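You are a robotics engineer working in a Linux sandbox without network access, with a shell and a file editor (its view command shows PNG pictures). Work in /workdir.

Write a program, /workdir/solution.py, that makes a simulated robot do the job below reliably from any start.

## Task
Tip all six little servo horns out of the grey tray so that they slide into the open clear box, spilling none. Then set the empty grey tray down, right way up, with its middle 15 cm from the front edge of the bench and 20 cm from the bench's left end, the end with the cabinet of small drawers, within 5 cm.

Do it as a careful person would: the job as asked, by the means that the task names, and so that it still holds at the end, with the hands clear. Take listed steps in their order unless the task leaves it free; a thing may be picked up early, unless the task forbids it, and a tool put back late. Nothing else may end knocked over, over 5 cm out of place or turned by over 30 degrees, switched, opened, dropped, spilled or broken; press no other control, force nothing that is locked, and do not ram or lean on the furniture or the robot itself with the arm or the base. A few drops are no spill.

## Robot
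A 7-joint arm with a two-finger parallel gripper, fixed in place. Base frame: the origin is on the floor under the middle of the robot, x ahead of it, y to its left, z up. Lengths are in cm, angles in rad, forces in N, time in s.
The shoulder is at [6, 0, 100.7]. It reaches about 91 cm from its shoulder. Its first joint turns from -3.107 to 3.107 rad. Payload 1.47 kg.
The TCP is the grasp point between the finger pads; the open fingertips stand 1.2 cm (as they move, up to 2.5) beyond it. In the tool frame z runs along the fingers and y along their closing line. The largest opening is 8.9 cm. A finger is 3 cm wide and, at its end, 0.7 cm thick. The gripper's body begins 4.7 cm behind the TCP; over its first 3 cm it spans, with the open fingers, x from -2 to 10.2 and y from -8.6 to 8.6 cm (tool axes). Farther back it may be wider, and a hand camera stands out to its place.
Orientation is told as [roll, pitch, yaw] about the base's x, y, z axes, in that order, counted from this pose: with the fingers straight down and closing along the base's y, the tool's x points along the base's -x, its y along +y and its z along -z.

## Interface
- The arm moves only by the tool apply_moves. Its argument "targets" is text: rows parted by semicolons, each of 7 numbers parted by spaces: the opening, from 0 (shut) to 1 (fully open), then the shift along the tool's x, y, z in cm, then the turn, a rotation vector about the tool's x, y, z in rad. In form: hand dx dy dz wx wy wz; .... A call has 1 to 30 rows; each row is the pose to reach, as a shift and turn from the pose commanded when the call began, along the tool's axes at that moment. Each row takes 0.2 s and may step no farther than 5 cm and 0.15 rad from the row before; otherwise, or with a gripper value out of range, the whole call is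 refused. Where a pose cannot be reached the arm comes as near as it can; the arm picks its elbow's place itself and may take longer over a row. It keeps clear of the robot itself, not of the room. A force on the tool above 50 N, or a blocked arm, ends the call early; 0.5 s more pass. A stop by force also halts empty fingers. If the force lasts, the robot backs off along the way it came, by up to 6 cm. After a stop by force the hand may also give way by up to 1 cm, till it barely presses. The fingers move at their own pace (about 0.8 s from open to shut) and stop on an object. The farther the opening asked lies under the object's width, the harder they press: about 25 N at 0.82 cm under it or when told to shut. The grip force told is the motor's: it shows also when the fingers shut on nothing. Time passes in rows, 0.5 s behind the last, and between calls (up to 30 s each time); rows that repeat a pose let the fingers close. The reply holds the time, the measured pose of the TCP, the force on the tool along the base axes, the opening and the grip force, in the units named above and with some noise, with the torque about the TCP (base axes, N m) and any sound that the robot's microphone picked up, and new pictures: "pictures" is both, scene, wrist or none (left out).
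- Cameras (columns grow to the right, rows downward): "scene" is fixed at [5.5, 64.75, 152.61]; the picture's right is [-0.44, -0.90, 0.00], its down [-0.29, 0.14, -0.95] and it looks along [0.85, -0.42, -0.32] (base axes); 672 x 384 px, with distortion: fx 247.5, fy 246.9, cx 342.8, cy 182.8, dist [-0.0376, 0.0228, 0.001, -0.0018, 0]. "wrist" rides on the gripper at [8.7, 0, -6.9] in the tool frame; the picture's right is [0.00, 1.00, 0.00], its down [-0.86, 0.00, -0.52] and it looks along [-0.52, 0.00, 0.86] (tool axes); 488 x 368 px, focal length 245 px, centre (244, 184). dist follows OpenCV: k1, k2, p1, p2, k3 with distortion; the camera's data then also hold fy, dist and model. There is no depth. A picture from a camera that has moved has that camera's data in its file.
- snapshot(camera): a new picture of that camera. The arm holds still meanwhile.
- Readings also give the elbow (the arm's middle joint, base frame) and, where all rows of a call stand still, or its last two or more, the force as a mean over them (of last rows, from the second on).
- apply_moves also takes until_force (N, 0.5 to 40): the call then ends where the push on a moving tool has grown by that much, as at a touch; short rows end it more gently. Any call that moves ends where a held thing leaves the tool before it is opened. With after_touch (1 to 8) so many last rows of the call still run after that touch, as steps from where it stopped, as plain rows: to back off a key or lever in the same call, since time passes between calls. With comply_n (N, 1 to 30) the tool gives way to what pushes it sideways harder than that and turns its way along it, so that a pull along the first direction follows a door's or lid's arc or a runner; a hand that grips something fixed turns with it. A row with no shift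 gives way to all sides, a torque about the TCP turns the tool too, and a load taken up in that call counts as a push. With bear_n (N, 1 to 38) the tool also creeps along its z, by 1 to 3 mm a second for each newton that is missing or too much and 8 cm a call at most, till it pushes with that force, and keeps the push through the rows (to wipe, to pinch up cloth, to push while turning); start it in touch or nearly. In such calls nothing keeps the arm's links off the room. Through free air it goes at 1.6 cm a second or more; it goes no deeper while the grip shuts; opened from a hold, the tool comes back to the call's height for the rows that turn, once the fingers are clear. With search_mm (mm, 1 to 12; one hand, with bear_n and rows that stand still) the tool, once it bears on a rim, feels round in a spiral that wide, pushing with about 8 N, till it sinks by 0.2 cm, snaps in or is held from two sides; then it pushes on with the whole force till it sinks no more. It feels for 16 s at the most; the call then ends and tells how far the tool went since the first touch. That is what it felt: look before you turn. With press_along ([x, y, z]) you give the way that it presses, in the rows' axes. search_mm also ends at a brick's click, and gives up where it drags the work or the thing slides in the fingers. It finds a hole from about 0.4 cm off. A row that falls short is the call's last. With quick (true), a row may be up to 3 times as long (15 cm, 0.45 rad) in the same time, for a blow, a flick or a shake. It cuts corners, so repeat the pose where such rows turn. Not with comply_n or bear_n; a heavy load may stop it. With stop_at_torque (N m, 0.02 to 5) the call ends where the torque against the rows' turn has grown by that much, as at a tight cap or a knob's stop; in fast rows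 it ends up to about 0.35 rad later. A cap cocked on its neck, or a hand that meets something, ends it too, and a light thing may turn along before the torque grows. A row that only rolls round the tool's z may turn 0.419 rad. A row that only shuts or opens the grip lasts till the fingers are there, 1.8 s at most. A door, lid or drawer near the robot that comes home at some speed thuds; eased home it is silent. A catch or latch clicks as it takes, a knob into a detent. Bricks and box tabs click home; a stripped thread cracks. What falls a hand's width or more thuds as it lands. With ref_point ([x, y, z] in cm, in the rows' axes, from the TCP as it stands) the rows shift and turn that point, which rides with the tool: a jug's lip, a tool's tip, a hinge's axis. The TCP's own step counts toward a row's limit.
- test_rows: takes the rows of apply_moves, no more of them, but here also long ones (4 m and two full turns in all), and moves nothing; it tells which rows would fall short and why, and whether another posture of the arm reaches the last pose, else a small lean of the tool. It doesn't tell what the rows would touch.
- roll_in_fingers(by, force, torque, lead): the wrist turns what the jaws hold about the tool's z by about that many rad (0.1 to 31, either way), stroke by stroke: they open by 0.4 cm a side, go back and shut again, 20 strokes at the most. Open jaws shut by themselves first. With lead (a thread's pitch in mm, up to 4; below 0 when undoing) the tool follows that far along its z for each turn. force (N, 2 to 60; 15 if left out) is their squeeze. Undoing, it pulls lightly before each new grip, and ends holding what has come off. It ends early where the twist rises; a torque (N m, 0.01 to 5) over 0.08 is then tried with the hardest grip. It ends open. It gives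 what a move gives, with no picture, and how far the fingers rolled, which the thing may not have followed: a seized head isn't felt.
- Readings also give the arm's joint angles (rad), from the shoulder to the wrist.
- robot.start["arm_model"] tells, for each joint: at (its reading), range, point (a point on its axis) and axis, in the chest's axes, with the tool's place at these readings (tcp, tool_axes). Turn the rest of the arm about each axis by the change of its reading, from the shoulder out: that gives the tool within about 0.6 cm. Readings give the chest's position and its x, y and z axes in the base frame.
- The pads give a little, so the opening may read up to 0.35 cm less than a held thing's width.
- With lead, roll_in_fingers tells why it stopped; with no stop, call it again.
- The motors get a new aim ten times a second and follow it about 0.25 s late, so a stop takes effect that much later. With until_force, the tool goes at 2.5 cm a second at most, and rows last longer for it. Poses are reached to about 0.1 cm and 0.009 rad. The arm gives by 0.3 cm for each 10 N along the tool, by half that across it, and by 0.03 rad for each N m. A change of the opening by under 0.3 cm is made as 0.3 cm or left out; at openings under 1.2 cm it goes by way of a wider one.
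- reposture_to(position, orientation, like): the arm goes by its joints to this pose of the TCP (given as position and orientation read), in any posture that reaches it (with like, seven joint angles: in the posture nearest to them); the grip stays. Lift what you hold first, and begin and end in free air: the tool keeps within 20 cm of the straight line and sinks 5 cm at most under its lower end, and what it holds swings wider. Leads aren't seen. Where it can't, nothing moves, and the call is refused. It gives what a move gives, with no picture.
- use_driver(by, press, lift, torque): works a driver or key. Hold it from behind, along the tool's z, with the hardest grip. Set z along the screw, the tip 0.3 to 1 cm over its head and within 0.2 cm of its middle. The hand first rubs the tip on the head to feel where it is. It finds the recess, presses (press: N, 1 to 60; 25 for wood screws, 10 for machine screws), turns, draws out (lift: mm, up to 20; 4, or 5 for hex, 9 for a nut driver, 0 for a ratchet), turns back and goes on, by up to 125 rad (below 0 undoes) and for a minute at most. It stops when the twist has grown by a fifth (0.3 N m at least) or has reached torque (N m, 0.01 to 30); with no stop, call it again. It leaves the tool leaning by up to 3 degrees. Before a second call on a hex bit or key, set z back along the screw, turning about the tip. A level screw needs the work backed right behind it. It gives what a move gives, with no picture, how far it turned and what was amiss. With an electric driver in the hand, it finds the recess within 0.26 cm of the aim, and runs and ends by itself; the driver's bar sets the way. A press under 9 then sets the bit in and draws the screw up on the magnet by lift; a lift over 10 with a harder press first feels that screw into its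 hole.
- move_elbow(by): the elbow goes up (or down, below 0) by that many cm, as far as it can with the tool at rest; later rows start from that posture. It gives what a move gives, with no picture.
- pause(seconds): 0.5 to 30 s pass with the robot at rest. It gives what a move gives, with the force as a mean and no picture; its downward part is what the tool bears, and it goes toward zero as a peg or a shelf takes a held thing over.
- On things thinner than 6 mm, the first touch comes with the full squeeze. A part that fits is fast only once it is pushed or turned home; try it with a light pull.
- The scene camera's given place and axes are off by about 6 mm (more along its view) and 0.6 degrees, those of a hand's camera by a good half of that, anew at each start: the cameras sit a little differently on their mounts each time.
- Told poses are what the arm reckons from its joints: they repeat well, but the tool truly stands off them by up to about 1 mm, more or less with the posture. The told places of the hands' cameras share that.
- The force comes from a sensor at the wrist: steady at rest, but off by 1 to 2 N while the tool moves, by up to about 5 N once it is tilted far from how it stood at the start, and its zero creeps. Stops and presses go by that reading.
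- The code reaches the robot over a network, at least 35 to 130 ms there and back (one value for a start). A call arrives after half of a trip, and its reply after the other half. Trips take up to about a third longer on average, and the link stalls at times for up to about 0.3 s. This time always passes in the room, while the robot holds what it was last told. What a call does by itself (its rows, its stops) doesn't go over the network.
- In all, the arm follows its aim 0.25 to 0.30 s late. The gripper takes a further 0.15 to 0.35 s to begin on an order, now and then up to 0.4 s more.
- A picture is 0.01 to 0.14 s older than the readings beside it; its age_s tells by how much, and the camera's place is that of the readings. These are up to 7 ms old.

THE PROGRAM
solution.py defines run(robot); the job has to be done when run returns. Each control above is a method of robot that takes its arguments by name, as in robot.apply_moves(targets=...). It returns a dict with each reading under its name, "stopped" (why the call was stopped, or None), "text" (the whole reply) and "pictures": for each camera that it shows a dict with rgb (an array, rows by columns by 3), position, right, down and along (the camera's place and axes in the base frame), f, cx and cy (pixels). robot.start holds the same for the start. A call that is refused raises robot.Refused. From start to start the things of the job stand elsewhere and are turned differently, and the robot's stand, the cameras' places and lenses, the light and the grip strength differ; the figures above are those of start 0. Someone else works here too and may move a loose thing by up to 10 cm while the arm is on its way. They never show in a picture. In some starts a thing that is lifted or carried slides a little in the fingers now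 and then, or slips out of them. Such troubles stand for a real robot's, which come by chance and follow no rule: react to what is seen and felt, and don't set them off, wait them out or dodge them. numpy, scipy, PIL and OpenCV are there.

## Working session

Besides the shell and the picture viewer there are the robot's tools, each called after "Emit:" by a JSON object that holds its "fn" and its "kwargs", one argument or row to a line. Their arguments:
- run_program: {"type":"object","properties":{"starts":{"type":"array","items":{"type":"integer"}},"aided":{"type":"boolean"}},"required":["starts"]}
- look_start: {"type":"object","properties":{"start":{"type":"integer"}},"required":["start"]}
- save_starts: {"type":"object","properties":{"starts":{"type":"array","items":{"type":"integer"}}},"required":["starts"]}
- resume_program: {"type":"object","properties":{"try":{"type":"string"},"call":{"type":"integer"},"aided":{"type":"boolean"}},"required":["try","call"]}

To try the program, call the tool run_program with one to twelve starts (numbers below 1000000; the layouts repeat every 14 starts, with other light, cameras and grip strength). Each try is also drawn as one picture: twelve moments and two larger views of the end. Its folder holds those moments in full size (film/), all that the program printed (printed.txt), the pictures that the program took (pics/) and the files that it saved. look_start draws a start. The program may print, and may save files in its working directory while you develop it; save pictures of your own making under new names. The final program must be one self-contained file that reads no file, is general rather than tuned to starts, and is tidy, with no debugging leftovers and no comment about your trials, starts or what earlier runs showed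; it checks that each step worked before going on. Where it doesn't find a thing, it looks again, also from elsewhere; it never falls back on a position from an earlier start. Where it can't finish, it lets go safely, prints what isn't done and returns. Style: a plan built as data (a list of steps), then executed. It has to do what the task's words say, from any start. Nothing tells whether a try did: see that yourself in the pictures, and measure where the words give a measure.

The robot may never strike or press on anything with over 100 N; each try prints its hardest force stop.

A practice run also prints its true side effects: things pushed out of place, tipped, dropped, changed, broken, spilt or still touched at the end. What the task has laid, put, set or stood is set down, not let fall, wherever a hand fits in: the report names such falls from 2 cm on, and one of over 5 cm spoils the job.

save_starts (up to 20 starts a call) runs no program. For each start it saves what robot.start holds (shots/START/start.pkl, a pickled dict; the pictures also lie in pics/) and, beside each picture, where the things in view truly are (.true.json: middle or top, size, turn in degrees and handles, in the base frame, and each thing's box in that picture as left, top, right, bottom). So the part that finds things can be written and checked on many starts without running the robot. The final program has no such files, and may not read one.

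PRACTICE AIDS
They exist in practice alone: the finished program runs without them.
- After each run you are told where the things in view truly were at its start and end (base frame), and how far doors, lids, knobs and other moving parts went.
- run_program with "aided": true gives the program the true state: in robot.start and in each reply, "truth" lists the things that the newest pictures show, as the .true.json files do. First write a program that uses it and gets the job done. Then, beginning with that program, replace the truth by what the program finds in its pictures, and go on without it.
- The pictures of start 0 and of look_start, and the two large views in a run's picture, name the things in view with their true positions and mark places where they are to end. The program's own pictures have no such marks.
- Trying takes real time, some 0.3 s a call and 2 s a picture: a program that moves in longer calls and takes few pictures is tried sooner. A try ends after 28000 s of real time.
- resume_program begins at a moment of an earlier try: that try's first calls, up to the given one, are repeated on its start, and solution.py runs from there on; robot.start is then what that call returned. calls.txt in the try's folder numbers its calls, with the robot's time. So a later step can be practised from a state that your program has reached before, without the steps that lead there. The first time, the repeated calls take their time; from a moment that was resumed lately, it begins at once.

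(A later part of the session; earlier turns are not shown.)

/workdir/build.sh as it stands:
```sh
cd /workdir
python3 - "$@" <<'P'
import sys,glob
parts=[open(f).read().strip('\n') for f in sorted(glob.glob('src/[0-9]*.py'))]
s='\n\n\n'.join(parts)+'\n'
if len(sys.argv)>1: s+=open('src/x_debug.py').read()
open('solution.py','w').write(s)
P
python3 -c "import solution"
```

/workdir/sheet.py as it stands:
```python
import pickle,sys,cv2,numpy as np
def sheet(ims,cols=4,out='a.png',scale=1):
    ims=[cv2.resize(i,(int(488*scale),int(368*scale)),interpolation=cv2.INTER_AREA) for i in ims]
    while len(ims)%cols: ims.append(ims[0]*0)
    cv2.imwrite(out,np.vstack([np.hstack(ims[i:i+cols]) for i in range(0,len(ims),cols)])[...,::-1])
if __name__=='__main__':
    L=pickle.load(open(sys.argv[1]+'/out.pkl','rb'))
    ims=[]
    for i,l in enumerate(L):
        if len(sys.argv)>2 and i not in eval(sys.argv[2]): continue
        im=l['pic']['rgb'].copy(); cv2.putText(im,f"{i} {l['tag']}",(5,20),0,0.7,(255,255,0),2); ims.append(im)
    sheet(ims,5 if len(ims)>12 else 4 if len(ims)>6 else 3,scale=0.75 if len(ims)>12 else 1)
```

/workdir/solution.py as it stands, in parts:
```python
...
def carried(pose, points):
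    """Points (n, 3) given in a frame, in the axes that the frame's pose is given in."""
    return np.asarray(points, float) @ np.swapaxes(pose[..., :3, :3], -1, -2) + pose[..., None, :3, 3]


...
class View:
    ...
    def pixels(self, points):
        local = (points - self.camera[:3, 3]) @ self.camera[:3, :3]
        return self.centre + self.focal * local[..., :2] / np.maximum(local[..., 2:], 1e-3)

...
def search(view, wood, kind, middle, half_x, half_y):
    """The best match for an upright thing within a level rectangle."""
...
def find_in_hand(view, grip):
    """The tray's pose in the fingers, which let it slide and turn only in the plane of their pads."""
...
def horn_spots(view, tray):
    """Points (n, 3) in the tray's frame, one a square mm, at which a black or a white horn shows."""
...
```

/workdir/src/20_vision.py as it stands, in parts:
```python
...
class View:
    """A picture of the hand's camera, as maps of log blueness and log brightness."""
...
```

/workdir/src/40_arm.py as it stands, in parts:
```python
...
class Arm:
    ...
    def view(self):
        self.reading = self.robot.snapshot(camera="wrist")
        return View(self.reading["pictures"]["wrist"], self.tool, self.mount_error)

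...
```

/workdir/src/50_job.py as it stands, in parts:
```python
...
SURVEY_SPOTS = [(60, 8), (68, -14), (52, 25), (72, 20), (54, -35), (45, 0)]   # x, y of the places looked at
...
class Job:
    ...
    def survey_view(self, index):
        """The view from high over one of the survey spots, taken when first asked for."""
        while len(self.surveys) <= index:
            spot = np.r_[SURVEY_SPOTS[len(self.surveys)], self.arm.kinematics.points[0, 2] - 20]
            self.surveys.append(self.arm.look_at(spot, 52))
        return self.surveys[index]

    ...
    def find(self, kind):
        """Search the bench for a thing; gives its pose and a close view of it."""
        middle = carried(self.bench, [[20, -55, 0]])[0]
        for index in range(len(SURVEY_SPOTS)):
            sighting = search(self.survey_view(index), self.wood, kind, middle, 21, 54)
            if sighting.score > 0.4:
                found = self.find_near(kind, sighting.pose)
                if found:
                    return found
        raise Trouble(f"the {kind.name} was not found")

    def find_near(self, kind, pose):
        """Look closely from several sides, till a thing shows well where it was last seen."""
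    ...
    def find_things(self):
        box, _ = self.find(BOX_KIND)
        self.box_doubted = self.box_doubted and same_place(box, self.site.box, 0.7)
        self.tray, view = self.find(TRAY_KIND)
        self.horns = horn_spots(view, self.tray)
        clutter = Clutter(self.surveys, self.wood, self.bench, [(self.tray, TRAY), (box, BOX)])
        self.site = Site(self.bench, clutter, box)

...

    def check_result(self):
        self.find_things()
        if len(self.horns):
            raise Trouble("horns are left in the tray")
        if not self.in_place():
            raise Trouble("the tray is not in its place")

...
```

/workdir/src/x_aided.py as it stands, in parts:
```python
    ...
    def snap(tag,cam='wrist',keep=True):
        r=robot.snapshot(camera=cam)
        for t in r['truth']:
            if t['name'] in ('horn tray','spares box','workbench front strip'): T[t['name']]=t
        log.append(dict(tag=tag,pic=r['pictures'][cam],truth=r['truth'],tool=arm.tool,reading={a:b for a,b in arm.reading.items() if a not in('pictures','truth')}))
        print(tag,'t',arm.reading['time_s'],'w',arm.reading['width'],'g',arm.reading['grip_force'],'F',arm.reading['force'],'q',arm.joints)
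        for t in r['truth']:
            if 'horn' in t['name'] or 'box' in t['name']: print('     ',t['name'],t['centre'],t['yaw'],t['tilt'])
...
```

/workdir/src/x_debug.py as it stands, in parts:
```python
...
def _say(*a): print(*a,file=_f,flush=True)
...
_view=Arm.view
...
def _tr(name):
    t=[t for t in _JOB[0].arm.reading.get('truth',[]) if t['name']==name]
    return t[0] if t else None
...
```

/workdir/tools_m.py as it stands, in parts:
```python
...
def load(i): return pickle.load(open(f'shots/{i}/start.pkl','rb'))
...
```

Emit:
{"fn": "run_program", "kwargs": {
  "starts": [0],
  "aided": true
}}

```text
start 0: the program crashed; ended at 6 s after 3 calls; force stops 0; side effects: none; picture: runs/005_start0/film.png
truly, at the start (base frame, cm): horn tray middle [58.9, -7.1, 81.1], turned -93.0 degrees; spares box middle [59.1, -26.9, 83.0], turned -152.0 degrees; cross servo horn middle [56.4, -11.6, 80.6], turned -23.0 degrees; cross servo horn middle [60.8, -11.8, 80.6], turned 52.0 degrees; workbench front strip top [57.5, -55.0, 80.0], turned -90.0 degrees
truly, at the end (base frame, cm): horn tray middle [58.9, -7.1, 81.1], turned -93.0 degrees; spares box middle [59.1, -26.9, 83.0], turned -152.0 degrees; double servo horn middle [56.7, -7.0, 80.6], turned -48.0 degrees; cross servo horn middle [56.4, -11.6, 80.6], turned -23.0 degrees; double servo horn middle [61.1, -7.2, 80.6], turned 27.0 degrees; cross servo horn middle [60.8, -11.8, 80.6], turned 52.0 degrees; workbench front strip top [57.5, -55.0, 80.0], turned -90.0 degrees
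Traceback (most recent call last):
  File "solution.py", line 1001, in run
    try: _run(robot)
         ~~~~^^^^^^^
  File "solution.py", line 938, in run
    step.action(job)
    ~~~~~~~~~~~^^^^^
  File "solution.py", line 975, in _g
    try: r=f(self,*a,**k)
           ~^^^^^^^^^^^^^
  File "solution.py", line 742, in survey_bench
    self.survey_view(1)
    ~~~~~~~~~~~~~~~~^^^
  File "solution.py", line 736, in survey_view
    self.surveys.append(self.arm.look_at(spot, 52))
                        ~~~~~~~~~~~~~~~~^^^^^^^^^^
  File "solution.py", line 700, in look_at
    return self.view()
           ~~~~~~~~~^^
  File "solution.py", line 957, in _v
    v=_view(self); r=self.reading
  File "solution.py", line 692, in view
    return View(self.reading["pictures"]["wrist"], self.tool, self.mount_error)
                                                   ^^^^^^^^^
  File "solution.py", line 638, in tool
    spin = Rotation.from_euler("xyz", self.reading["orientation"]).as_matrix()
                                      ~~~~~~~~~~~~^^^^^^^^^^^^^^^
KeyError: 'orientation'
```

```bash
cd /workdir && python3 - <<'P'
import re
p='src/40_arm.py'; s=open(p).read()
s=s.replace('''        self.reading = self.robot.snapshot(camera="wrist")
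        return View(self.reading["pictures"]["wrist"], self.tool, self.mount_error)''','''        return View(self.robot.snapshot(camera="wrist")["pictures"]["wrist"], self.tool, self.mount_error)''')
open(p,'w').write(s)
p='src/x_debug.py'; s=open(p).read()
s=s.replace('''    v=_view(self); r=self.reading
''','''    snap=self.robot.snapshot(camera="wrist"); v=View(snap['pictures']['wrist'],self.tool,self.mount_error); r={**self.reading,**snap}; self.truth=snap.get('truth',[])
    if not _LOG: _say('snapshot keys',list(snap))
''').replace("_JOB[0].arm.reading.get('truth',[])","getattr(_JOB[0].arm,'truth',[])")
open(p,'w').write(s)
P
bash build.sh dbg
```

```text
(no output)
```

Emit:
{"fn": "run_program", "kwargs": {
  "starts": [0],
  "aided": true
}}

```text
start 0: the program ran to its end; ended at 174 s after 121 calls; force stops 0; side effects: none; picture: runs/006_start0/film.png
truly, at the start (base frame, cm): horn tray middle [58.9, -7.1, 81.1], turned -93.0 degrees; spares box middle [59.1, -26.9, 83.0], turned -152.0 degrees; cross servo horn middle [56.4, -11.6, 80.6], turned -23.0 degrees; cross servo horn middle [60.8, -11.8, 80.6], turned 52.0 degrees; workbench front strip top [57.5, -55.0, 80.0], turned -90.0 degrees
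truly, at the end (base frame, cm): horn tray middle [60.7, 14.7, 81.1], turned -92.0 degrees; spares box middle [59.1, -26.9, 83.0], turned -152.0 degrees; workbench front strip top [57.5, -55.0, 80.0], turned -90.0 degrees; battery pack middle [75.8, 0.8, 80.7], turned -104.0 degrees; battery pack middle [79.4, 8.9, 80.7], turned -81.0 degrees; parts scale middle [84.0, 22.5, 80.9], turned -90.0 degrees; battery charger middle [92.0, 1.0, 82.5], turned -90.0 degrees
truly, parts that move: parts scale tare button slides from 0 (shut) to 2 (open) mm: -0 at the start, -0 to -0 on the way, -0 at the end; charge button slides from 0 (shut) to 2 (open) mm: -0 at the start, -0 to -0 on the way, -0 at the end; store button slides from 0 (shut) to 2 (open) mm: -0 at the start, -0 to -0 on the way, -0 at the end
Could not check the result: a place to look from is out of reach.
Done: the horns are in the box and the tray is in its place.
```

```bash
cd /workdir && cat runs/006_start0/log.txt; ls runs/006_start0; python3 sheet.py runs/006_start0
```

```text
snapshot keys ['stopped', 'text', 'taken', 'truth', 'pictures']
2 survey_bench t 6.9 bench [45.77 34.66 80.17] -0.007
3 find_near t 10.0 [58.85 -6.96 80.17] 86.9
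7 calibrate_camera t 20.3 z 80.09 mount [ 0.11  0.23 -0.32]
13 find_near t 36.3 [ 59.03 -27.04  80.09] 28.6
14 find_near t 38.8 [58.88 -7.25 80.09] 86.7
14 find_things t 38.8 horns 405
   pickup (3.24, 87, array([-0.25,  4.8 ,  0.5 ]), 35)
17 check_grip t 55.6 corner [-0.34  4.84  0.32] lean 35 tilt 0 z 81.7 w 0.28 err [-0.03 -0.15  0.15]
18 check_grip t 57.7 corner [-0.28  4.88  0.33] lean 35 tilt 1 z 88.7 w 0.28 err [-0.07 -0.23  0.16]
18 pick_up t 57.7 ok
19 check_grip t 60.8 corner [-0.31  4.87  0.38] lean 35 tilt 10 z 90.2 w 0.28 err [-0.03 -0.15  0.17]
19 check_box t 60.8 ok
20 check_grip t 63.9 corner [-0.33  4.84  0.32] lean 35 tilt 30 z 92.6 w 0.28 err [-0.04 -0.04  0.15]
21 check_grip t 66.4 corner [-0.36  4.87  0.38] lean 36 tilt 50 z 94.9 w 0.28 err [-0.03  0.03  0.08]
22 check_grip t 68.3 corner [-0.39  4.9   0.38] lean 35 tilt 67 z 95.7 w 0.28 err [0.02 0.   0.1 ]
23 check_grip t 70.6 corner [-0.37  4.81  0.29] lean 35 tilt 85 z 95.8 w 0.28 err [-0.2   0.09  0.07]
24 check_grip t 75.1 corner [-0.42  4.87  0.39] lean 35 tilt 122 z 95.3 w 0.28 err [-0.05  0.06 -0.07]
25 check_grip t 82.4 corner [-0.28  4.85  0.3 ] lean 35 tilt 10 z 90.3 w 0.28 err [ 0.   -0.15  0.23]
25 pour t 82.4 left 68
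26 check_grip t 90.5 corner [-0.33  4.83  0.37] lean 35 tilt 0 z 88.6 w 0.28 err [ 0.02 -0.17  0.12]
27 check_grip t 92.3 corner [-0.34  4.84  0.32] lean 35 tilt 0 z 82.1 w 0.28 err [-0.03 -0.16  0.13]
28 check_grip t 93.4 corner [-0.34  4.84  0.32] lean 35 tilt 0 z 81.1 w 0.28 err [-0.04 -0.15  0.18]
28 set_down t 100.4 ok
34 find_near t 117.8 [ 59.05 -27.04  80.09] 28.7
37 find_near TROUBLE a place to look from is out of reach t 127.7 tcp [49.38  1.19 95.84] q [-0.05 -0.34  0.22  2.57 -0.74  0.61  1.43]
37 find_things TROUBLE a place to look from is out of reach t 127.7 tcp [49.38  1.19 95.84] q [-0.05 -0.34  0.22  2.57 -0.74  0.61  1.43]
37 check_result TROUBLE a place to look from is out of reach t 127.7 tcp [49.38  1.19 95.84] q [-0.05 -0.34  0.22  2.57 -0.74  0.61  1.43]
37 make_safe t 131.1 ok
39 survey_bench t 135.5 bench [45.77 34.66 80.09] -0.007
45 find_near t 151.3 [ 59.02 -27.05  80.09] 28.7
46 find_near t 154.5 [60.78 14.6  80.09] 87.7
46 find_things t 154.5 horns 0
52 find_near t 170.6 [ 59.04 -27.02  80.09] 28.8
53 find_near t 173.7 [60.72 14.59 80.09] 87.7
53 find_things t 173.7 horns 0
53 check_result t 173.7 ok
calls.txt
film
film.png
log.txt
out.pkl
pics
printed.txt
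solution.py
```

View /workdir/a.png

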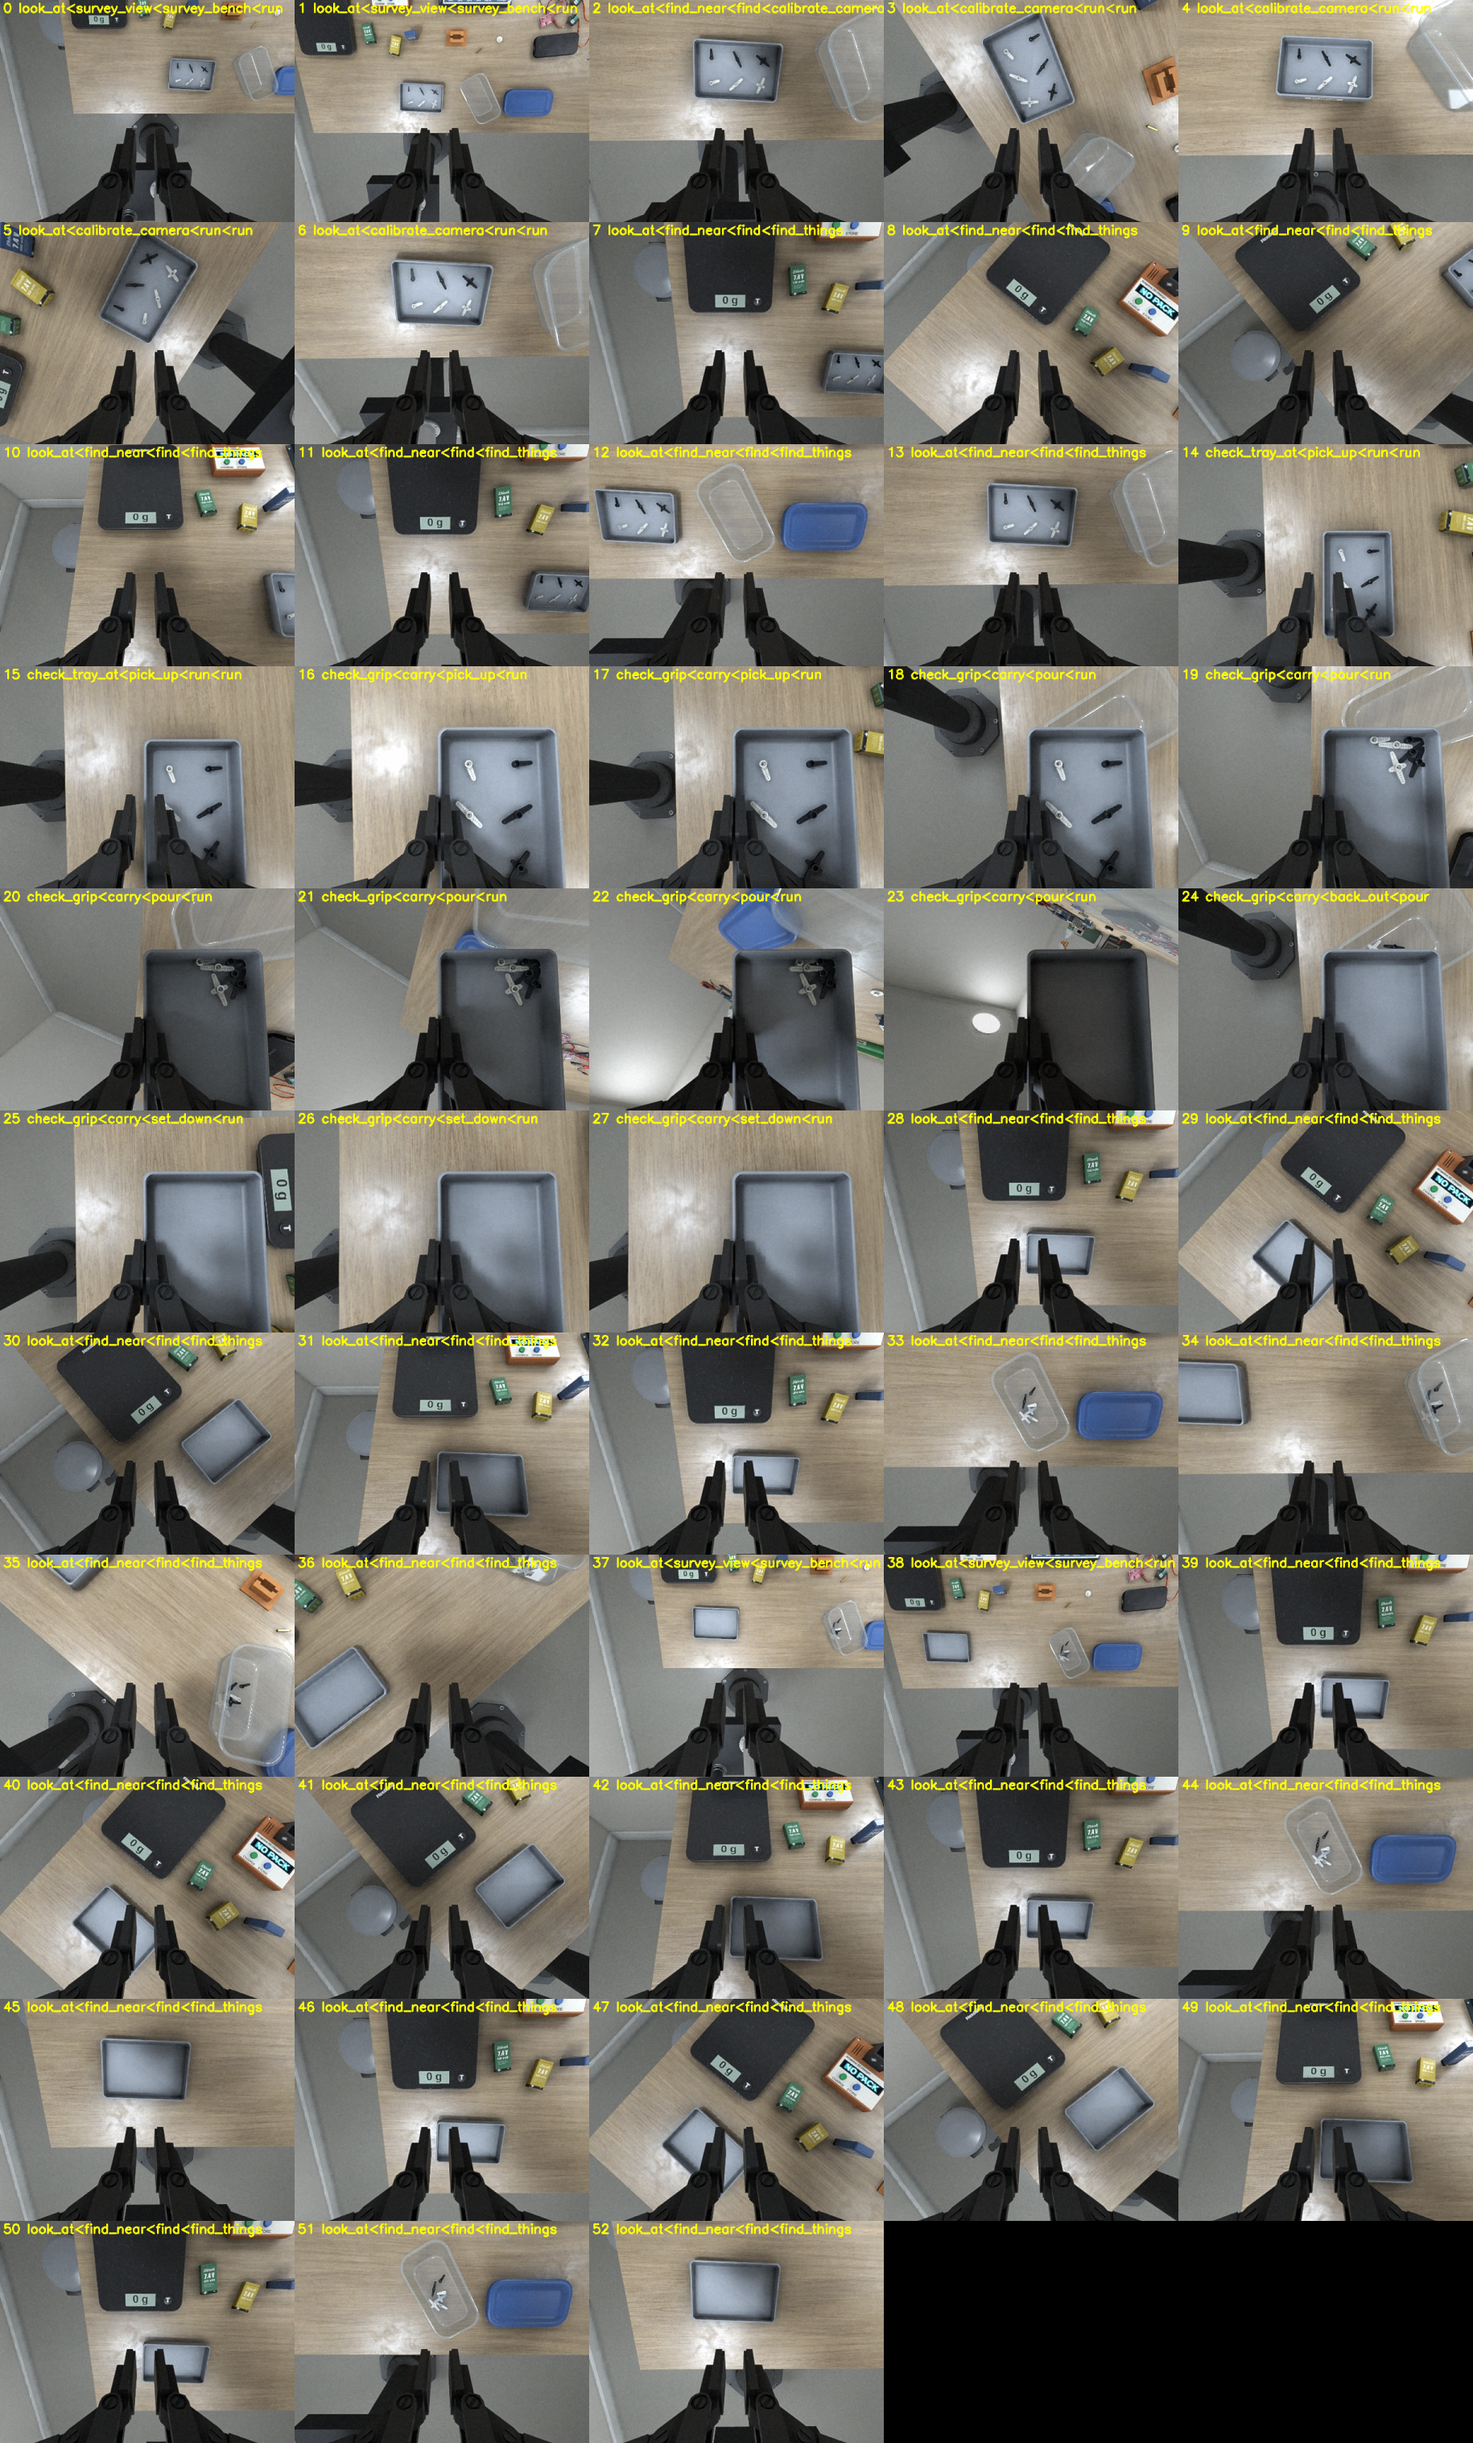

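```bash
cd /workdir && python3 - <<'P'
p='src/50_job.py'; s=open(p).read()
s=s.replace('''        for index in range(len(SURVEY_SPOTS)):
            sighting = search(self.survey_view(index), self.wood, kind, middle, 21, 54)
            if sighting.score > 0.4:
                found = self.find_near(kind, sighting.pose)
                if found:
                    return found
''','''        for first in range(0, len(SURVEY_SPOTS), 2):
            sightings = [search(self.survey_view(first + i), self.wood, kind, middle, 21, 54) for i in (0, 1)]
            for sighting in sorted(sightings, key=lambda sighting: -sighting.score):
                found = sighting.score > 0.4 and self.find_near(kind, sighting.pose)
                if found:
                    return found
''')
s=s.replace('''    def check_result(self):
        self.find_things()
''','''    def check_result(self):
        self.surveys = []
        self.find_things()
''')
open(p,'w').write(s)
P
bash build.sh dbg
cat > t_horn2.py <<'P'
import pickle,sys,cv2,numpy as np
import solution as S
from sheet import sheet
L=pickle.load(open(sys.argv[1]+'/out.pkl','rb'))
ims=[]
for i in eval(sys.argv[2]):
    l=L[i]; v=S.View(l['pic'],l['tool'],l['mount'])
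    if l['first_grip'] is not None: t=S.find_in_hand(v,l['first_grip']).pose
    else: t=S.search(v,l['wood'],S.TRAY_KIND,S.carried(l['bench'],[[20,-55,0]])[0],21,54).pose
    h=S.horn_spots(v,t); im=l['pic']['rgb'].copy()
    for p in v.pixels(S.carried(t,h)): im[int(p[1]),int(p[0])]=(255,0,0)
    cv2.putText(im,f"{i} {len(h)}",(5,20),0,0.7,(255,255,0),2); ims.append(im)
sheet(ims,min(3,len(ims)))
P
python3 t_horn2.py runs/006_start0 "[13,17,24]"
```

```text
(no output)
```

View /workdir/a.png

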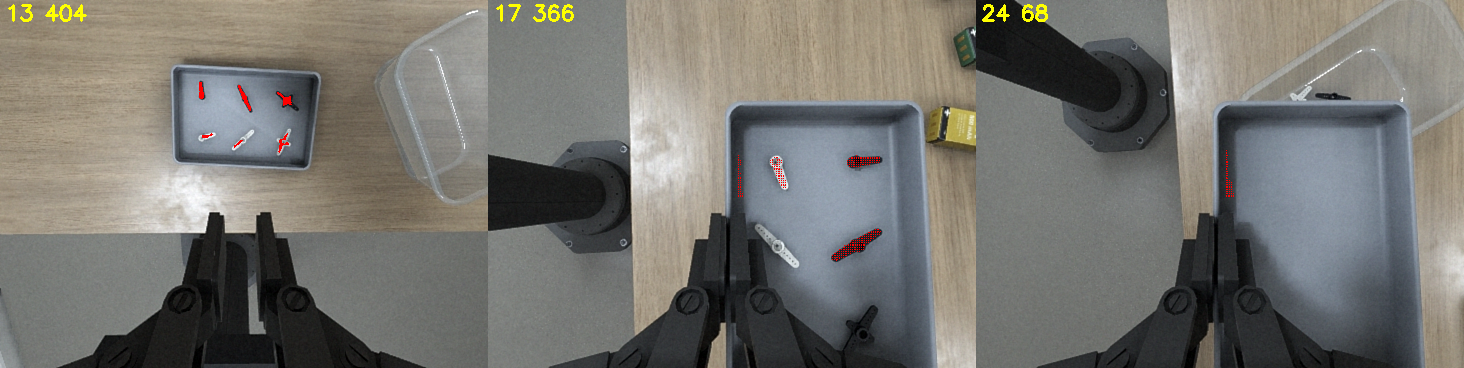

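Emit:
{"fn": "run_program", "kwargs": {
  "starts": [1,2,3,4,5,6,7,8,9,10,11,12],
  "aided": true
}}

```text
start 1: the program ran to its end; ended at 87 s after 64 calls; force stops 0; side effects: none; picture: runs/007_start1/film.png
truly, at the start (base frame, cm): horn tray middle [65.0, -2.0, 81.1], turned 0.0 degrees; spares box middle [57.3, -14.6, 83.0], turned -173.0 degrees; workbench front strip top [62.5, -60.0, 80.0], turned -90.0 degrees
truly, at the end (base frame, cm): horn tray middle [66.1, 9.9, 81.1], turned -60.0 degrees; spares box middle [57.3, -14.6, 83.0], turned -173.0 degrees; single servo horn middle [61.9, -12.5, 80.5], turned -169.0 degrees; double servo horn middle [56.0, -17.1, 80.6], turned -138.0 degrees; cross servo horn middle [58.1, -13.0, 80.6], turned 147.0 degrees; single servo horn middle [56.9, -16.8, 80.7], turned 124.0 degrees; double servo horn middle [57.4, -14.2, 80.6], turned 139.0 degrees; cross servo horn middle [59.2, -16.7, 80.6], turned -31.0 degrees; workbench front strip top [62.5, -60.0, 80.0], turned -90.0 degrees; parts scale tare button middle [80.4, 12.0, 81.9], slid to -0.0 (shut 0.0, open 0.2); battery pack middle [84.4, 3.9, 80.7], turned -81.0 degrees; battery pack middle [80.8, -4.2, 80.7], turned -104.0 degrees; battery pack middle [83.5, -10.0, 82.9], turned -80.0 degrees; parts scale middle [89.0, 17.5, 80.9], turned -90.0 degrees; battery charger middle [97.0, -4.0, 82.5], turned -90.0 degrees
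truly, parts that move: parts scale tare button slides from 0 (shut) to 2 (open) mm: -0 at the start, -0 to -0 on the way, -0 at the end; store button slides from 0 (shut) to 2 (open) mm: -0 at the start, -0 to -0 on the way, -0 at the end; charge button slides from 0 (shut) to 2 (open) mm: -0 at the start, -0 to -0 on the way, -0 at the end; pulse knob turns from 0 (shut) to 270 (open) degrees: 67.5 at the start, 67.5 to 67.5 on the way, 67.5 at the end
Done: the horns are in the box and the tray is in its place.

start 2: the program ran to its end; ended at 90 s after 64 calls; force stops 0; side effects: none; picture: runs/007_start2/film.png
truly, at the start (base frame, cm): horn tray middle [67.1, 2.2, 81.1], turned 2.0 degrees; spares box middle [70.6, -15.3, 83.0], turned 119.0 degrees; cross servo horn middle [71.8, 0.1, 80.6], turned 72.0 degrees; double servo horn middle [67.0, 4.4, 80.6], turned 122.0 degrees; cross servo horn middle [71.6, 4.5, 80.6], turned 147.0 degrees; workbench front strip top [67.5, -55.0, 80.0], turned -90.0 degrees
truly, at the end (base frame, cm): horn tray middle [71.0, 14.3, 81.1], turned -57.0 degrees; spares box middle [70.6, -15.3, 83.0], turned 119.0 degrees; single servo horn middle [69.2, -9.9, 80.6], turned -116.0 degrees; single servo horn middle [65.8, -11.9, 80.5], turned 75.0 degrees; workbench front strip top [67.5, -55.0, 80.0], turned -90.0 degrees; battery pack middle [85.8, 0.8, 80.7], turned -104.0 degrees; battery pack middle [89.4, 8.9, 80.7], turned -81.0 degrees; parts scale middle [94.0, 22.5, 80.9], turned -90.0 degrees; battery charger middle [102.0, 1.0, 82.5], turned -90.0 degrees; servo holder middle [88.5, -19.0, 80.8], turned -90.0 degrees
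truly, parts that move: parts scale tare button slides from 0 (shut) to 2 (open) mm: -0 at the start, -0 to -0 on the way, -0 at the end; pulse knob turns from 0 (shut) to 270 (open) degrees: 67.5 at the start, 67.5 to 67.5 on the way, 67.5 at the end; store button slides from 0 (shut) to 2 (open) mm: -0 at the start, -0 to -0 on the way, -0 at the end; charge button slides from 0 (shut) to 2 (open) mm: -0 at the start, -0 to -0 on the way, -0 at the end; centre button slides from 0 (shut) to 2 (open) mm: -0 at the start, -0 to -0 on the way, -0 at the end; tester power switch turns from 0 (shut) to 24 (open) degrees: -0 at the start, -0 to -0 on the way, -0 at the end; sweep button slides from 0 (shut) to 2 (open) mm: -0 at the start, -0 to -0 on the way, -0 at the end
Done: the horns are in the box and the tray is in its place.

start 3: the program ran to its end; ended at 101 s after 64 calls; force stops 0; side effects: none; picture: runs/007_start3/film.png
truly, at the start (base frame, cm): horn tray middle [56.9, -2.0, 81.1], turned -54.0 degrees; spares box middle [62.0, -19.9, 83.0], turned -161.0 degrees; double servo horn middle [55.1, -3.3, 80.6], turned -9.0 degrees; cross servo horn middle [57.8, -7.0, 80.6], turned 16.0 degrees; cross servo horn middle [61.4, -4.4, 80.6], turned 91.0 degrees; workbench front strip top [57.5, -55.0, 80.0], turned -90.0 degrees
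truly, at the end (base frame, cm): horn tray middle [61.2, 14.9, 81.1], turned -144.0 degrees; spares box middle [62.0, -19.9, 83.0], turned -161.0 degrees; workbench front strip top [57.5, -55.0, 80.0], turned -90.0 degrees; battery pack middle [79.4, 8.9, 80.7], turned -81.0 degrees; battery pack middle [75.8, 0.8, 80.7], turned -104.0 degrees; battery pack middle [78.5, -5.0, 82.9], turned -80.0 degrees; parts scale middle [84.0, 22.5, 80.9], turned -90.0 degrees; battery charger middle [92.0, 1.0, 82.5], turned -90.0 degrees
truly, parts that move: parts scale tare button slides from 0 (shut) to 2 (open) mm: -0 at the start, -0 to -0 on the way, -0 at the end; pulse knob turns from 0 (shut) to 270 (open) degrees: 67.5 at the start, 67.5 to 67.5 on the way, 67.5 at the end; sweep button slides from 0 (shut) to 2 (open) mm: -0 at the start, -0 to -0 on the way, -0 at the end; centre button slides from 0 (shut) to 2 (open) mm: -0 at the start, -0 to -0 on the way, -0 at the end; charge button slides from 0 (shut) to 2 (open) mm: -0 at the start, -0 to -0 on the way, -0 at the end
Done: the horns are in the box and the tray is in its place.

start 4: the program ran to its end; ended at 91 s after 64 calls; force stops 0; side effects: none; picture: runs/007_start4/film.png
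truly, at the start (base frame, cm): horn tray middle [63.4, -9.1, 81.1], turned -68.0 degrees; spares box middle [67.9, -29.1, 83.0], turned 73.0 degrees; double servo horn middle [61.4, -9.9, 80.6], turned -23.0 degrees; cross servo horn middle [63.1, -14.2, 80.6], turned 2.0 degrees; double servo horn middle [65.4, -8.3, 80.6], turned 52.0 degrees; cross servo horn middle [67.2, -12.5, 80.6], turned 77.0 degrees; workbench front strip top [62.5, -60.0, 80.0], turned -90.0 degrees
truly, at the end (base frame, cm): horn tray middle [64.9, 9.4, 81.1], turned -66.0 degrees; spares box middle [67.9, -29.1, 83.0], turned 73.0 degrees; workbench front strip top [62.5, -60.0, 80.0], turned -90.0 degrees; battery pack middle [80.8, -4.2, 80.7], turned -104.0 degrees; battery pack middle [84.4, 3.9, 80.7], turned -81.0 degrees; battery pack middle [83.5, -10.0, 82.9], turned -80.0 degrees; parts scale middle [89.0, 17.5, 80.9], turned -90.0 degrees; battery charger middle [97.0, -4.0, 82.5], turned -90.0 degrees
truly, parts that move: parts scale tare button slides from 0 (shut) to 2 (open) mm: -0 at the start, -0 to -0 on the way, -0 at the end; tester power switch turns from 0 (shut) to 24 (open) degrees: -0 at the start, -0 to -0 on the way, -0 at the end; centre button slides from 0 (shut) to 2 (open) mm: -0 at the start, -0 to -0 on the way, -0 at the end; store button slides from 0 (shut) to 2 (open) mm: -0 at the start, -0 to -0 on the way, -0 at the end; sweep button slides from 0 (shut) to 2 (open) mm: -0 at the start, -0 to -0 on the way, -0 at the end; pulse knob turns from 0 (shut) to 270 (open) degrees: 67.5 at the start, 67.5 to 67.5 on the way, 67.5 at the end; charge button slides from 0 (shut) to 2 (open) mm: -0 at the start, -0 to -0 on the way, -0 at the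 end
Done: the horns are in the box and the tray is in its place.

start 5: the program ran to its end; ended at 88 s after 64 calls; force stops 0; side effects: none; picture: runs/007_start5/film.png
truly, at the start (base frame, cm): horn tray middle [65.0, -11.7, 81.1], turned 21.0 degrees; spares box middle [65.0, -25.0, 83.0], turned 0.0 degrees; cross servo horn middle [70.1, -12.1, 80.6], turned 91.0 degrees; workbench front strip top [62.5, -60.0, 80.0], turned -90.0 degrees
truly, at the end (base frame, cm): horn tray middle [65.7, 9.7, 81.1], turned 83.0 degrees; spares box middle [65.0, -25.0, 83.0], turned 0.0 degrees; workbench front strip top [62.5, -60.0, 80.0], turned -90.0 degrees; parts scale tare button middle [80.4, 12.0, 81.9], slid to -0.0 (shut 0.0, open 0.2); battery pack middle [80.8, -4.2, 80.7], turned -104.0 degrees; battery pack middle [84.4, 4.0, 80.7], turned -81.0 degrees; parts scale middle [89.0, 17.5, 80.9], turned -90.0 degrees; battery charger middle [97.0, -4.0, 82.5], turned -90.0 degrees
truly, parts that move: parts scale tare button slides from 0 (shut) to 2 (open) mm: -0 at the start, -0 to -0 on the way, -0 at the end; tester power switch turns from 0 (shut) to 24 (open) degrees: -0 at the start, -0 to -0 on the way, -0 at the end
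Done: the horns are in the box and the tray is in its place.

start 6: the program ran to its end; ended at 96 s after 65 calls; force stops 0; side effects: none; picture: runs/007_start6/film.png
truly, at the start (base frame, cm): horn tray middle [56.5, -0.8, 81.1], turned -115.0 degrees; spares box middle [56.2, -22.8, 83.0], turned 120.0 degrees; double servo horn middle [54.5, 0.1, 80.6], turned -70.0 degrees; cross servo horn middle [52.6, -4.0, 80.6], turned -45.0 degrees; cross servo horn middle [56.5, -5.9, 80.6], turned 30.0 degrees; workbench front strip top [57.5, -55.0, 80.0], turned -90.0 degrees
truly, at the end (base frame, cm): horn tray middle [60.0, 14.3, 81.1], turned 5.0 degrees; spares box middle [56.2, -22.8, 83.0], turned 120.0 degrees; workbench front strip top [57.5, -55.0, 80.0], turned -90.0 degrees; battery pack middle [75.8, 0.8, 80.7], turned -104.0 degrees; battery pack middle [79.4, 8.9, 80.7], turned -81.0 degrees; battery pack middle [78.5, -5.0, 82.9], turned -80.0 degrees; parts scale middle [84.0, 22.5, 80.9], turned -90.0 degrees; battery charger middle [92.0, 1.0, 82.5], turned -90.0 degrees
truly, parts that move: parts scale tare button slides from 0 (shut) to 2 (open) mm: -0 at the start, -0 to -0 on the way, -0 at the end; centre button slides from 0 (shut) to 2 (open) mm: -0 at the start, -0 to -0 on the way, -0 at the end; sweep button slides from 0 (shut) to 2 (open) mm: -0 at the start, -0 to -0 on the way, -0 at the end; pulse knob turns from 0 (shut) to 270 (open) degrees: 67.5 at the start, 67.5 to 67.5 on the way, 67.5 at the end; tester power switch turns from 0 (shut) to 24 (open) degrees: -0 at the start, -0 to -0 on the way, -0 at the end
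Done: the horns are in the box and the tray is in its place.

start 7: the program ran to its end; ended at 650 s after 450 calls; force stops 0; side effects: none; picture: runs/007_start7/film.png
truly, at the start (base frame, cm): horn tray middle [62.5, -1.9, 81.1], turned -61.0 degrees; spares box middle [53.9, -22.5, 83.0], turned -124.0 degrees; cross servo horn middle [62.8, -7.0, 80.6], turned 9.0 degrees; workbench front strip top [57.5, -55.0, 80.0], turned -90.0 degrees
truly, at the end (base frame, cm): horn tray middle [62.5, -1.9, 81.1], turned -61.0 degrees; spares box middle [53.9, -22.5, 83.0], turned -124.0 degrees; single servo horn middle [58.8, 0.6, 80.6], turned -41.0 degrees; double servo horn middle [60.6, -3.0, 80.6], turned -16.0 degrees; cross servo horn middle [62.8, -7.0, 80.6], turned 9.0 degrees; single servo horn middle [62.7, 3.5, 80.6], turned 34.0 degrees; double servo horn middle [64.4, -0.8, 80.6], turned 59.0 degrees; cross servo horn middle [66.7, -4.8, 80.6], turned 84.0 degrees; workbench front strip top [57.5, -55.0, 80.0], turned -90.0 degrees; battery pack middle [78.5, -5.0, 82.9], turned -80.0 degrees; battery pack middle [75.8, 0.8, 80.7], turned -104.0 degrees; battery pack middle [79.4, 8.9, 80.7], turned -81.0 degrees; parts scale tare button middle [75.4, 17.0, 81.9], slid to -0.0 (shut 0.0, open 0.2); servo holder middle [78.5, -19.0, 80.8], turned -90.0 degrees; brass standoff middle [74.7, -26.7, 80.2], turned -50.0 degrees
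truly, parts that move: parts scale tare button slides from 0 (shut) to 2 (open) mm: -0 at the start, -0 to -0 on the way, -0 at the end; store button slides from 0 (shut) to 2 (open) mm: -0 at the start, -0 to -0 on the way, -0 at the end; charge button slides from 0 (shut) to 2 (open) mm: -0 at the start, -0 to -0 on the way, -0 at the end; tester power switch turns from 0 (shut) to 24 (open) degrees: -0 at the start, -0 to -0 on the way, -0 at the end
Could not calibrate the hand's camera: the grey tray was not found.
Could not calibrate the hand's camera: the grey tray was not found.
Could not calibrate the hand's camera: the grey tray was not found.
Could not calibrate the hand's camera: the grey tray was not found.
Could not calibrate the hand's camera: the grey tray was not found.
Could not calibrate the hand's camera: the grey tray was not found.
Not done.

start 8: the program ran to its end; ended at 95 s after 68 calls; force stops 0; side effects: none; picture: runs/007_start8/film.png
truly, at the start (base frame, cm): horn tray middle [71.4, -1.3, 81.1], turned -5.0 degrees; spares box middle [58.6, -21.9, 83.0], turned -90.0 degrees; cross servo horn middle [75.8, -3.9, 80.6], turned 65.0 degrees; workbench front strip top [67.5, -55.0, 80.0], turned -90.0 degrees
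truly, at the end (base frame, cm): horn tray middle [69.8, 16.0, 81.1], turned -97.0 degrees; spares box middle [58.6, -21.9, 83.0], turned -90.0 degrees; workbench front strip top [67.5, -55.0, 80.0], turned -90.0 degrees; parts scale tare button middle [85.4, 17.0, 81.9], slid to -0.0 (shut 0.0, open 0.2); battery pack middle [89.4, 9.0, 80.7], turned -81.0 degrees; parts scale middle [94.0, 22.5, 80.9], turned -90.0 degrees
truly, parts that move: parts scale tare button slides from 0 (shut) to 2 (open) mm: -0 at the start, -0 to -0 on the way, -0 at the end
Done: the horns are in the box and the tray is in its place.

start 9: the program ran to its end; ended at 144 s after 97 calls; force stops 0; side effects: none; picture: runs/007_start9/film.png
truly, at the start (base frame, cm): horn tray middle [65.4, 10.3, 81.1], turned 6.0 degrees; spares box middle [63.9, -12.3, 83.0], turned -81.0 degrees; double servo horn middle [65.2, 12.5, 80.6], turned 126.0 degrees; cross servo horn middle [69.7, 13.0, 80.6], turned 151.0 degrees; workbench front strip top [62.5, -50.0, 80.0], turned -90.0 degrees
truly, at the end (base frame, cm): horn tray middle [65.4, 19.4, 81.1], turned -99.0 degrees; spares box middle [63.9, -12.3, 83.0], turned -81.0 degrees; workbench front strip top [62.5, -50.0, 80.0], turned -90.0 degrees; battery pack middle [84.4, 13.9, 80.7], turned -81.0 degrees; parts scale middle [89.0, 27.5, 80.9], turned -90.0 degrees; battery charger middle [97.0, 6.0, 82.5], turned -90.0 degrees
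truly, parts that move: parts scale tare button slides from 0 (shut) to 2 (open) mm: -0 at the start, -0 to -0 on the way, -0 at the end; store button slides from 0 (shut) to 2 (open) mm: -0 at the start, -0 to -0 on the way, -0 at the end; charge button slides from 0 (shut) to 2 (open) mm: -0 at the start, -0 to -0 on the way, -0 at the end; centre button slides from 0 (shut) to 2 (open) mm: -0 at the start, -0 to -0 on the way, -0 at the end; tester power switch turns from 0 (shut) to 24 (open) degrees: -0 at the start, -0 to -0 on the way, -0 at the end; pulse knob turns from 0 (shut) to 270 (open) degrees: 67.5 at the start, 67.5 to 67.5 on the way, 67.5 at the end
Could not tip the horns into the box: the box does not show where it was.
Done: the horns are in the box and the tray is in its place.

start 10: the program ran to its end; ended at 93 s after 64 calls; force stops 0; side effects: none; picture: runs/007_start10/film.png
truly, at the start (base frame, cm): horn tray middle [66.6, 4.0, 81.1], turned -108.0 degrees; spares box middle [67.0, -14.7, 83.0], turned 85.0 degrees; cross servo horn middle [63.1, 0.3, 80.6], turned -38.0 degrees; double servo horn middle [68.7, 3.3, 80.6], turned 12.0 degrees; cross servo horn middle [67.3, -1.1, 80.6], turned 37.0 degrees; workbench front strip top [62.5, -50.0, 80.0], turned -90.0 degrees
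truly, at the end (base frame, cm): horn tray middle [65.2, 19.1, 81.1], turned -94.0 degrees; spares box middle [67.0, -14.7, 83.0], turned 85.0 degrees; workbench front strip top [62.5, -50.0, 80.0], turned -90.0 degrees; parts scale tare button middle [80.4, 22.0, 81.9], slid to -0.0 (shut 0.0, open 0.2); battery pack middle [80.8, 5.8, 80.7], turned -104.0 degrees; battery pack middle [84.4, 13.9, 80.7], turned -81.0 degrees; battery pack middle [83.5, 0.0, 82.9], turned -80.0 degrees; parts scale middle [89.0, 27.5, 80.9], turned -90.0 degrees; battery charger middle [97.0, 6.0, 82.5], turned -90.0 degrees
truly, parts that move: parts scale tare button slides from 0 (shut) to 2 (open) mm: -0 at the start, -0 to -0 on the way, -0 at the end; charge button slides from 0 (shut) to 2 (open) mm: -0 at the start, -0 to -0 on the way, -0 at the end; tester power switch turns from 0 (shut) to 24 (open) degrees: -0 at the start, -0 to -0 on the way, -0 at the end; store button slides from 0 (shut) to 2 (open) mm: -0 at the start, -0 to -0 on the way, -0 at the end; pulse knob turns from 0 (shut) to 270 (open) degrees: 67.5 at the start, 67.5 to 67.5 on the way, 67.5 at the end
Done: the horns are in the box and the tray is in its place.

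start 11: the program ran to its end; ended at 94 s after 68 calls; force stops 0; side effects: none; picture: runs/007_start11/film.png
truly, at the start (base frame, cm): horn tray middle [67.6, -10.6, 81.1], turned -171.0 degrees; spares box middle [60.6, -34.4, 83.0], turned -9.0 degrees; cross servo horn middle [62.7, -9.2, 80.6], turned -101.0 degrees; cross servo horn middle [63.4, -13.5, 80.6], turned -26.0 degrees; workbench front strip top [62.5, -60.0, 80.0], turned -90.0 degrees
truly, at the end (base frame, cm): horn tray middle [64.9, 9.4, 81.1], turned -171.0 degrees; spares box middle [60.6, -34.4, 83.0], turned -9.0 degrees; workbench front strip top [62.5, -60.0, 80.0], turned -90.0 degrees; battery pack middle [80.8, -4.2, 80.7], turned -104.0 degrees; battery pack middle [84.4, 3.9, 80.7], turned -81.0 degrees; battery pack middle [83.5, -10.0, 82.9], turned -80.0 degrees; parts scale middle [89.0, 17.5, 80.9], turned -90.0 degrees; battery charger middle [97.0, -4.0, 82.5], turned -90.0 degrees
truly, parts that move: parts scale tare button slides from 0 (shut) to 2 (open) mm: -0 at the start, -0 to -0 on the way, -0 at the end; pulse knob turns from 0 (shut) to 270 (open) degrees: 67.5 at the start, 67.5 to 67.5 on the way, 67.5 at the end
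Could not set the tray down in its place: stopped in row 16: the held thing left the tool; the commanded pose is now the measured one.
Done: the horns are in the box and the tray is in its place.

start 12: the program ran to its end; ended at 136 s after 102 calls; force stops 0; side effects: none; picture: runs/007_start12/film.png
truly, at the start (base frame, cm): horn tray middle [54.5, 16.2, 81.1], turned -99.0 degrees; spares box middle [61.8, -3.5, 83.0], turned 97.0 degrees; double servo horn middle [52.3, 16.5, 80.6], turned -54.0 degrees; cross servo horn middle [51.6, 12.0, 80.6], turned -29.0 degrees; double servo horn middle [56.7, 15.9, 80.6], turned 21.0 degrees; cross servo horn middle [56.0, 11.3, 80.6], turned 46.0 degrees; workbench front strip top [62.5, -50.0, 80.0], turned -90.0 degrees
truly, at the end (base frame, cm): horn tray middle [54.5, 16.2, 81.1], turned -99.0 degrees; spares box middle [61.8, -3.5, 83.0], turned 97.0 degrees; single servo horn middle [53.1, 20.5, 80.6], turned -79.0 degrees; double servo horn middle [52.3, 16.5, 80.6], turned -54.0 degrees; cross servo horn middle [51.6, 12.0, 80.6], turned -29.0 degrees; single servo horn middle [58.0, 20.4, 80.6], turned -4.0 degrees; double servo horn middle [56.7, 15.9, 80.6], turned 21.0 degrees; cross servo horn middle [56.0, 11.3, 80.6], turned 46.0 degrees; workbench front strip top [62.5, -50.0, 80.0], turned -90.0 degrees; battery pack middle [80.8, 5.8, 80.7], turned -104.0 degrees; battery pack middle [84.4, 13.9, 80.7], turned -81.0 degrees; battery pack middle [83.5, 0.0, 82.9], turned -80.0 degrees
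truly, parts that move: parts scale tare button slides from 0 (shut) to 2 (open) mm: -0 at the start, -0 to -0 on the way, -0 at the end
Could not calibrate the hand's camera: the tray was lost from sight.
Could not calibrate the hand's camera: the tray was lost from sight.
Could not calibrate the hand's camera: the tray was lost from sight.
Could not calibrate the hand's camera: the tray was lost from sight.
Could not calibrate the hand's camera: the tray was lost from sight.
Could not calibrate the hand's camera: the tray was lost from sight.
Not done.
```

```bash
cd /workdir && head -5 runs/007_start7/log.txt; head -6 runs/007_start12/log.txt; grep -n -B3 -A3 TROUBLE runs/007_start9/log.txt | head -20; python3 - <<'P'
import pickle,cv2
from sheet import sheet
ims=[]
for r,idx in (('007_start7',[0,1,2]),('007_start12',[0,2,3,4,5]),('007_start9',[])):
    L=pickle.load(open(f'runs/{r}/out.pkl','rb'))
    if not idx: idx=[i for i,l in enumerate(L) if 'pour' in l['tag']][:1]
    for i in idx:
        im=L[i]['pic']['rgb'].copy(); cv2.putText(im,f"{r} {i}",(5,20),0,0.7,(255,255,0),2); ims.append(im)
sheet(ims,3)
P
```

```text
snapshot keys ['stopped', 'text', 'taken', 'truth', 'pictures']
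2 survey_bench t 8.1 bench [44.91 33.88 80.25] 0.002
36 calibrate_camera TROUBLE the grey tray was not found t 107.4 tcp [ 59.32  -2.57 100.32] q [-0.06  0.13  0.01  1.81  0.01  1.12 -0.05]
36 make_safe t 110.7 ok
38 survey_bench t 116.0 bench [44.91 33.88 80.25] 0.002
snapshot keys ['stopped', 'text', 'taken', 'truth', 'pictures']
2 survey_bench t 7.2 bench [50.02 40.19 80.18] -0.004
3 find_near t 10.7 [54.32 16.27 80.18] 81.1
7 calibrate_camera TROUBLE the tray was lost from sight t 21.5 tcp [52.32 16.24 98.13] q [ 0.44  0.04 -0.1   1.97 -0.01  1.11  0.34]
7 make_safe t 24.7 ok
9 survey_bench t 29.0 bench [50.02 40.19 80.18] -0.004
10-13 check_grip t 43.7 corner [0.02 4.7  0.41] lean 35 tilt 0 z 88.5 w 0.28 err [-0.03  0.12  0.11]
11-13 pick_up t 43.7 ok
12-14 check_grip t 48.9 corner [-0.09  4.69  0.43] lean 35 tilt 10 z 89.9 w 0.28 err [ 0.19 -0.04  0.1 ]
13:14 check_box TROUBLE the box does not show where it was t 48.9 tcp [73.86 -3.64 93.67] q [ 0.41  0.75 -0.51  1.23 -0.14  1.12  1.58]
14:14 pour TROUBLE the box does not show where it was t 48.9 tcp [73.86 -3.64 93.67] q [ 0.41  0.75 -0.51  1.23 -0.14  1.12  1.58]
15-15 check_grip t 53.3 corner [-0.03  4.67  0.45] lean 35 tilt 0 z 88.7 w 0.28 err [0.11 0.09 0.1 ]
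16-16 check_grip t 55.1 corner [-0.06  4.67  0.38] lean 35 tilt 1 z 81.9 w 0.28 err [0.15 0.07 0.14]
17-17 check_grip t 56.4 corner [-0.02  4.67  0.38] lean 35 tilt 0 z 81.0 w 0.28 err [0.19 0.06 0.1 ]
```

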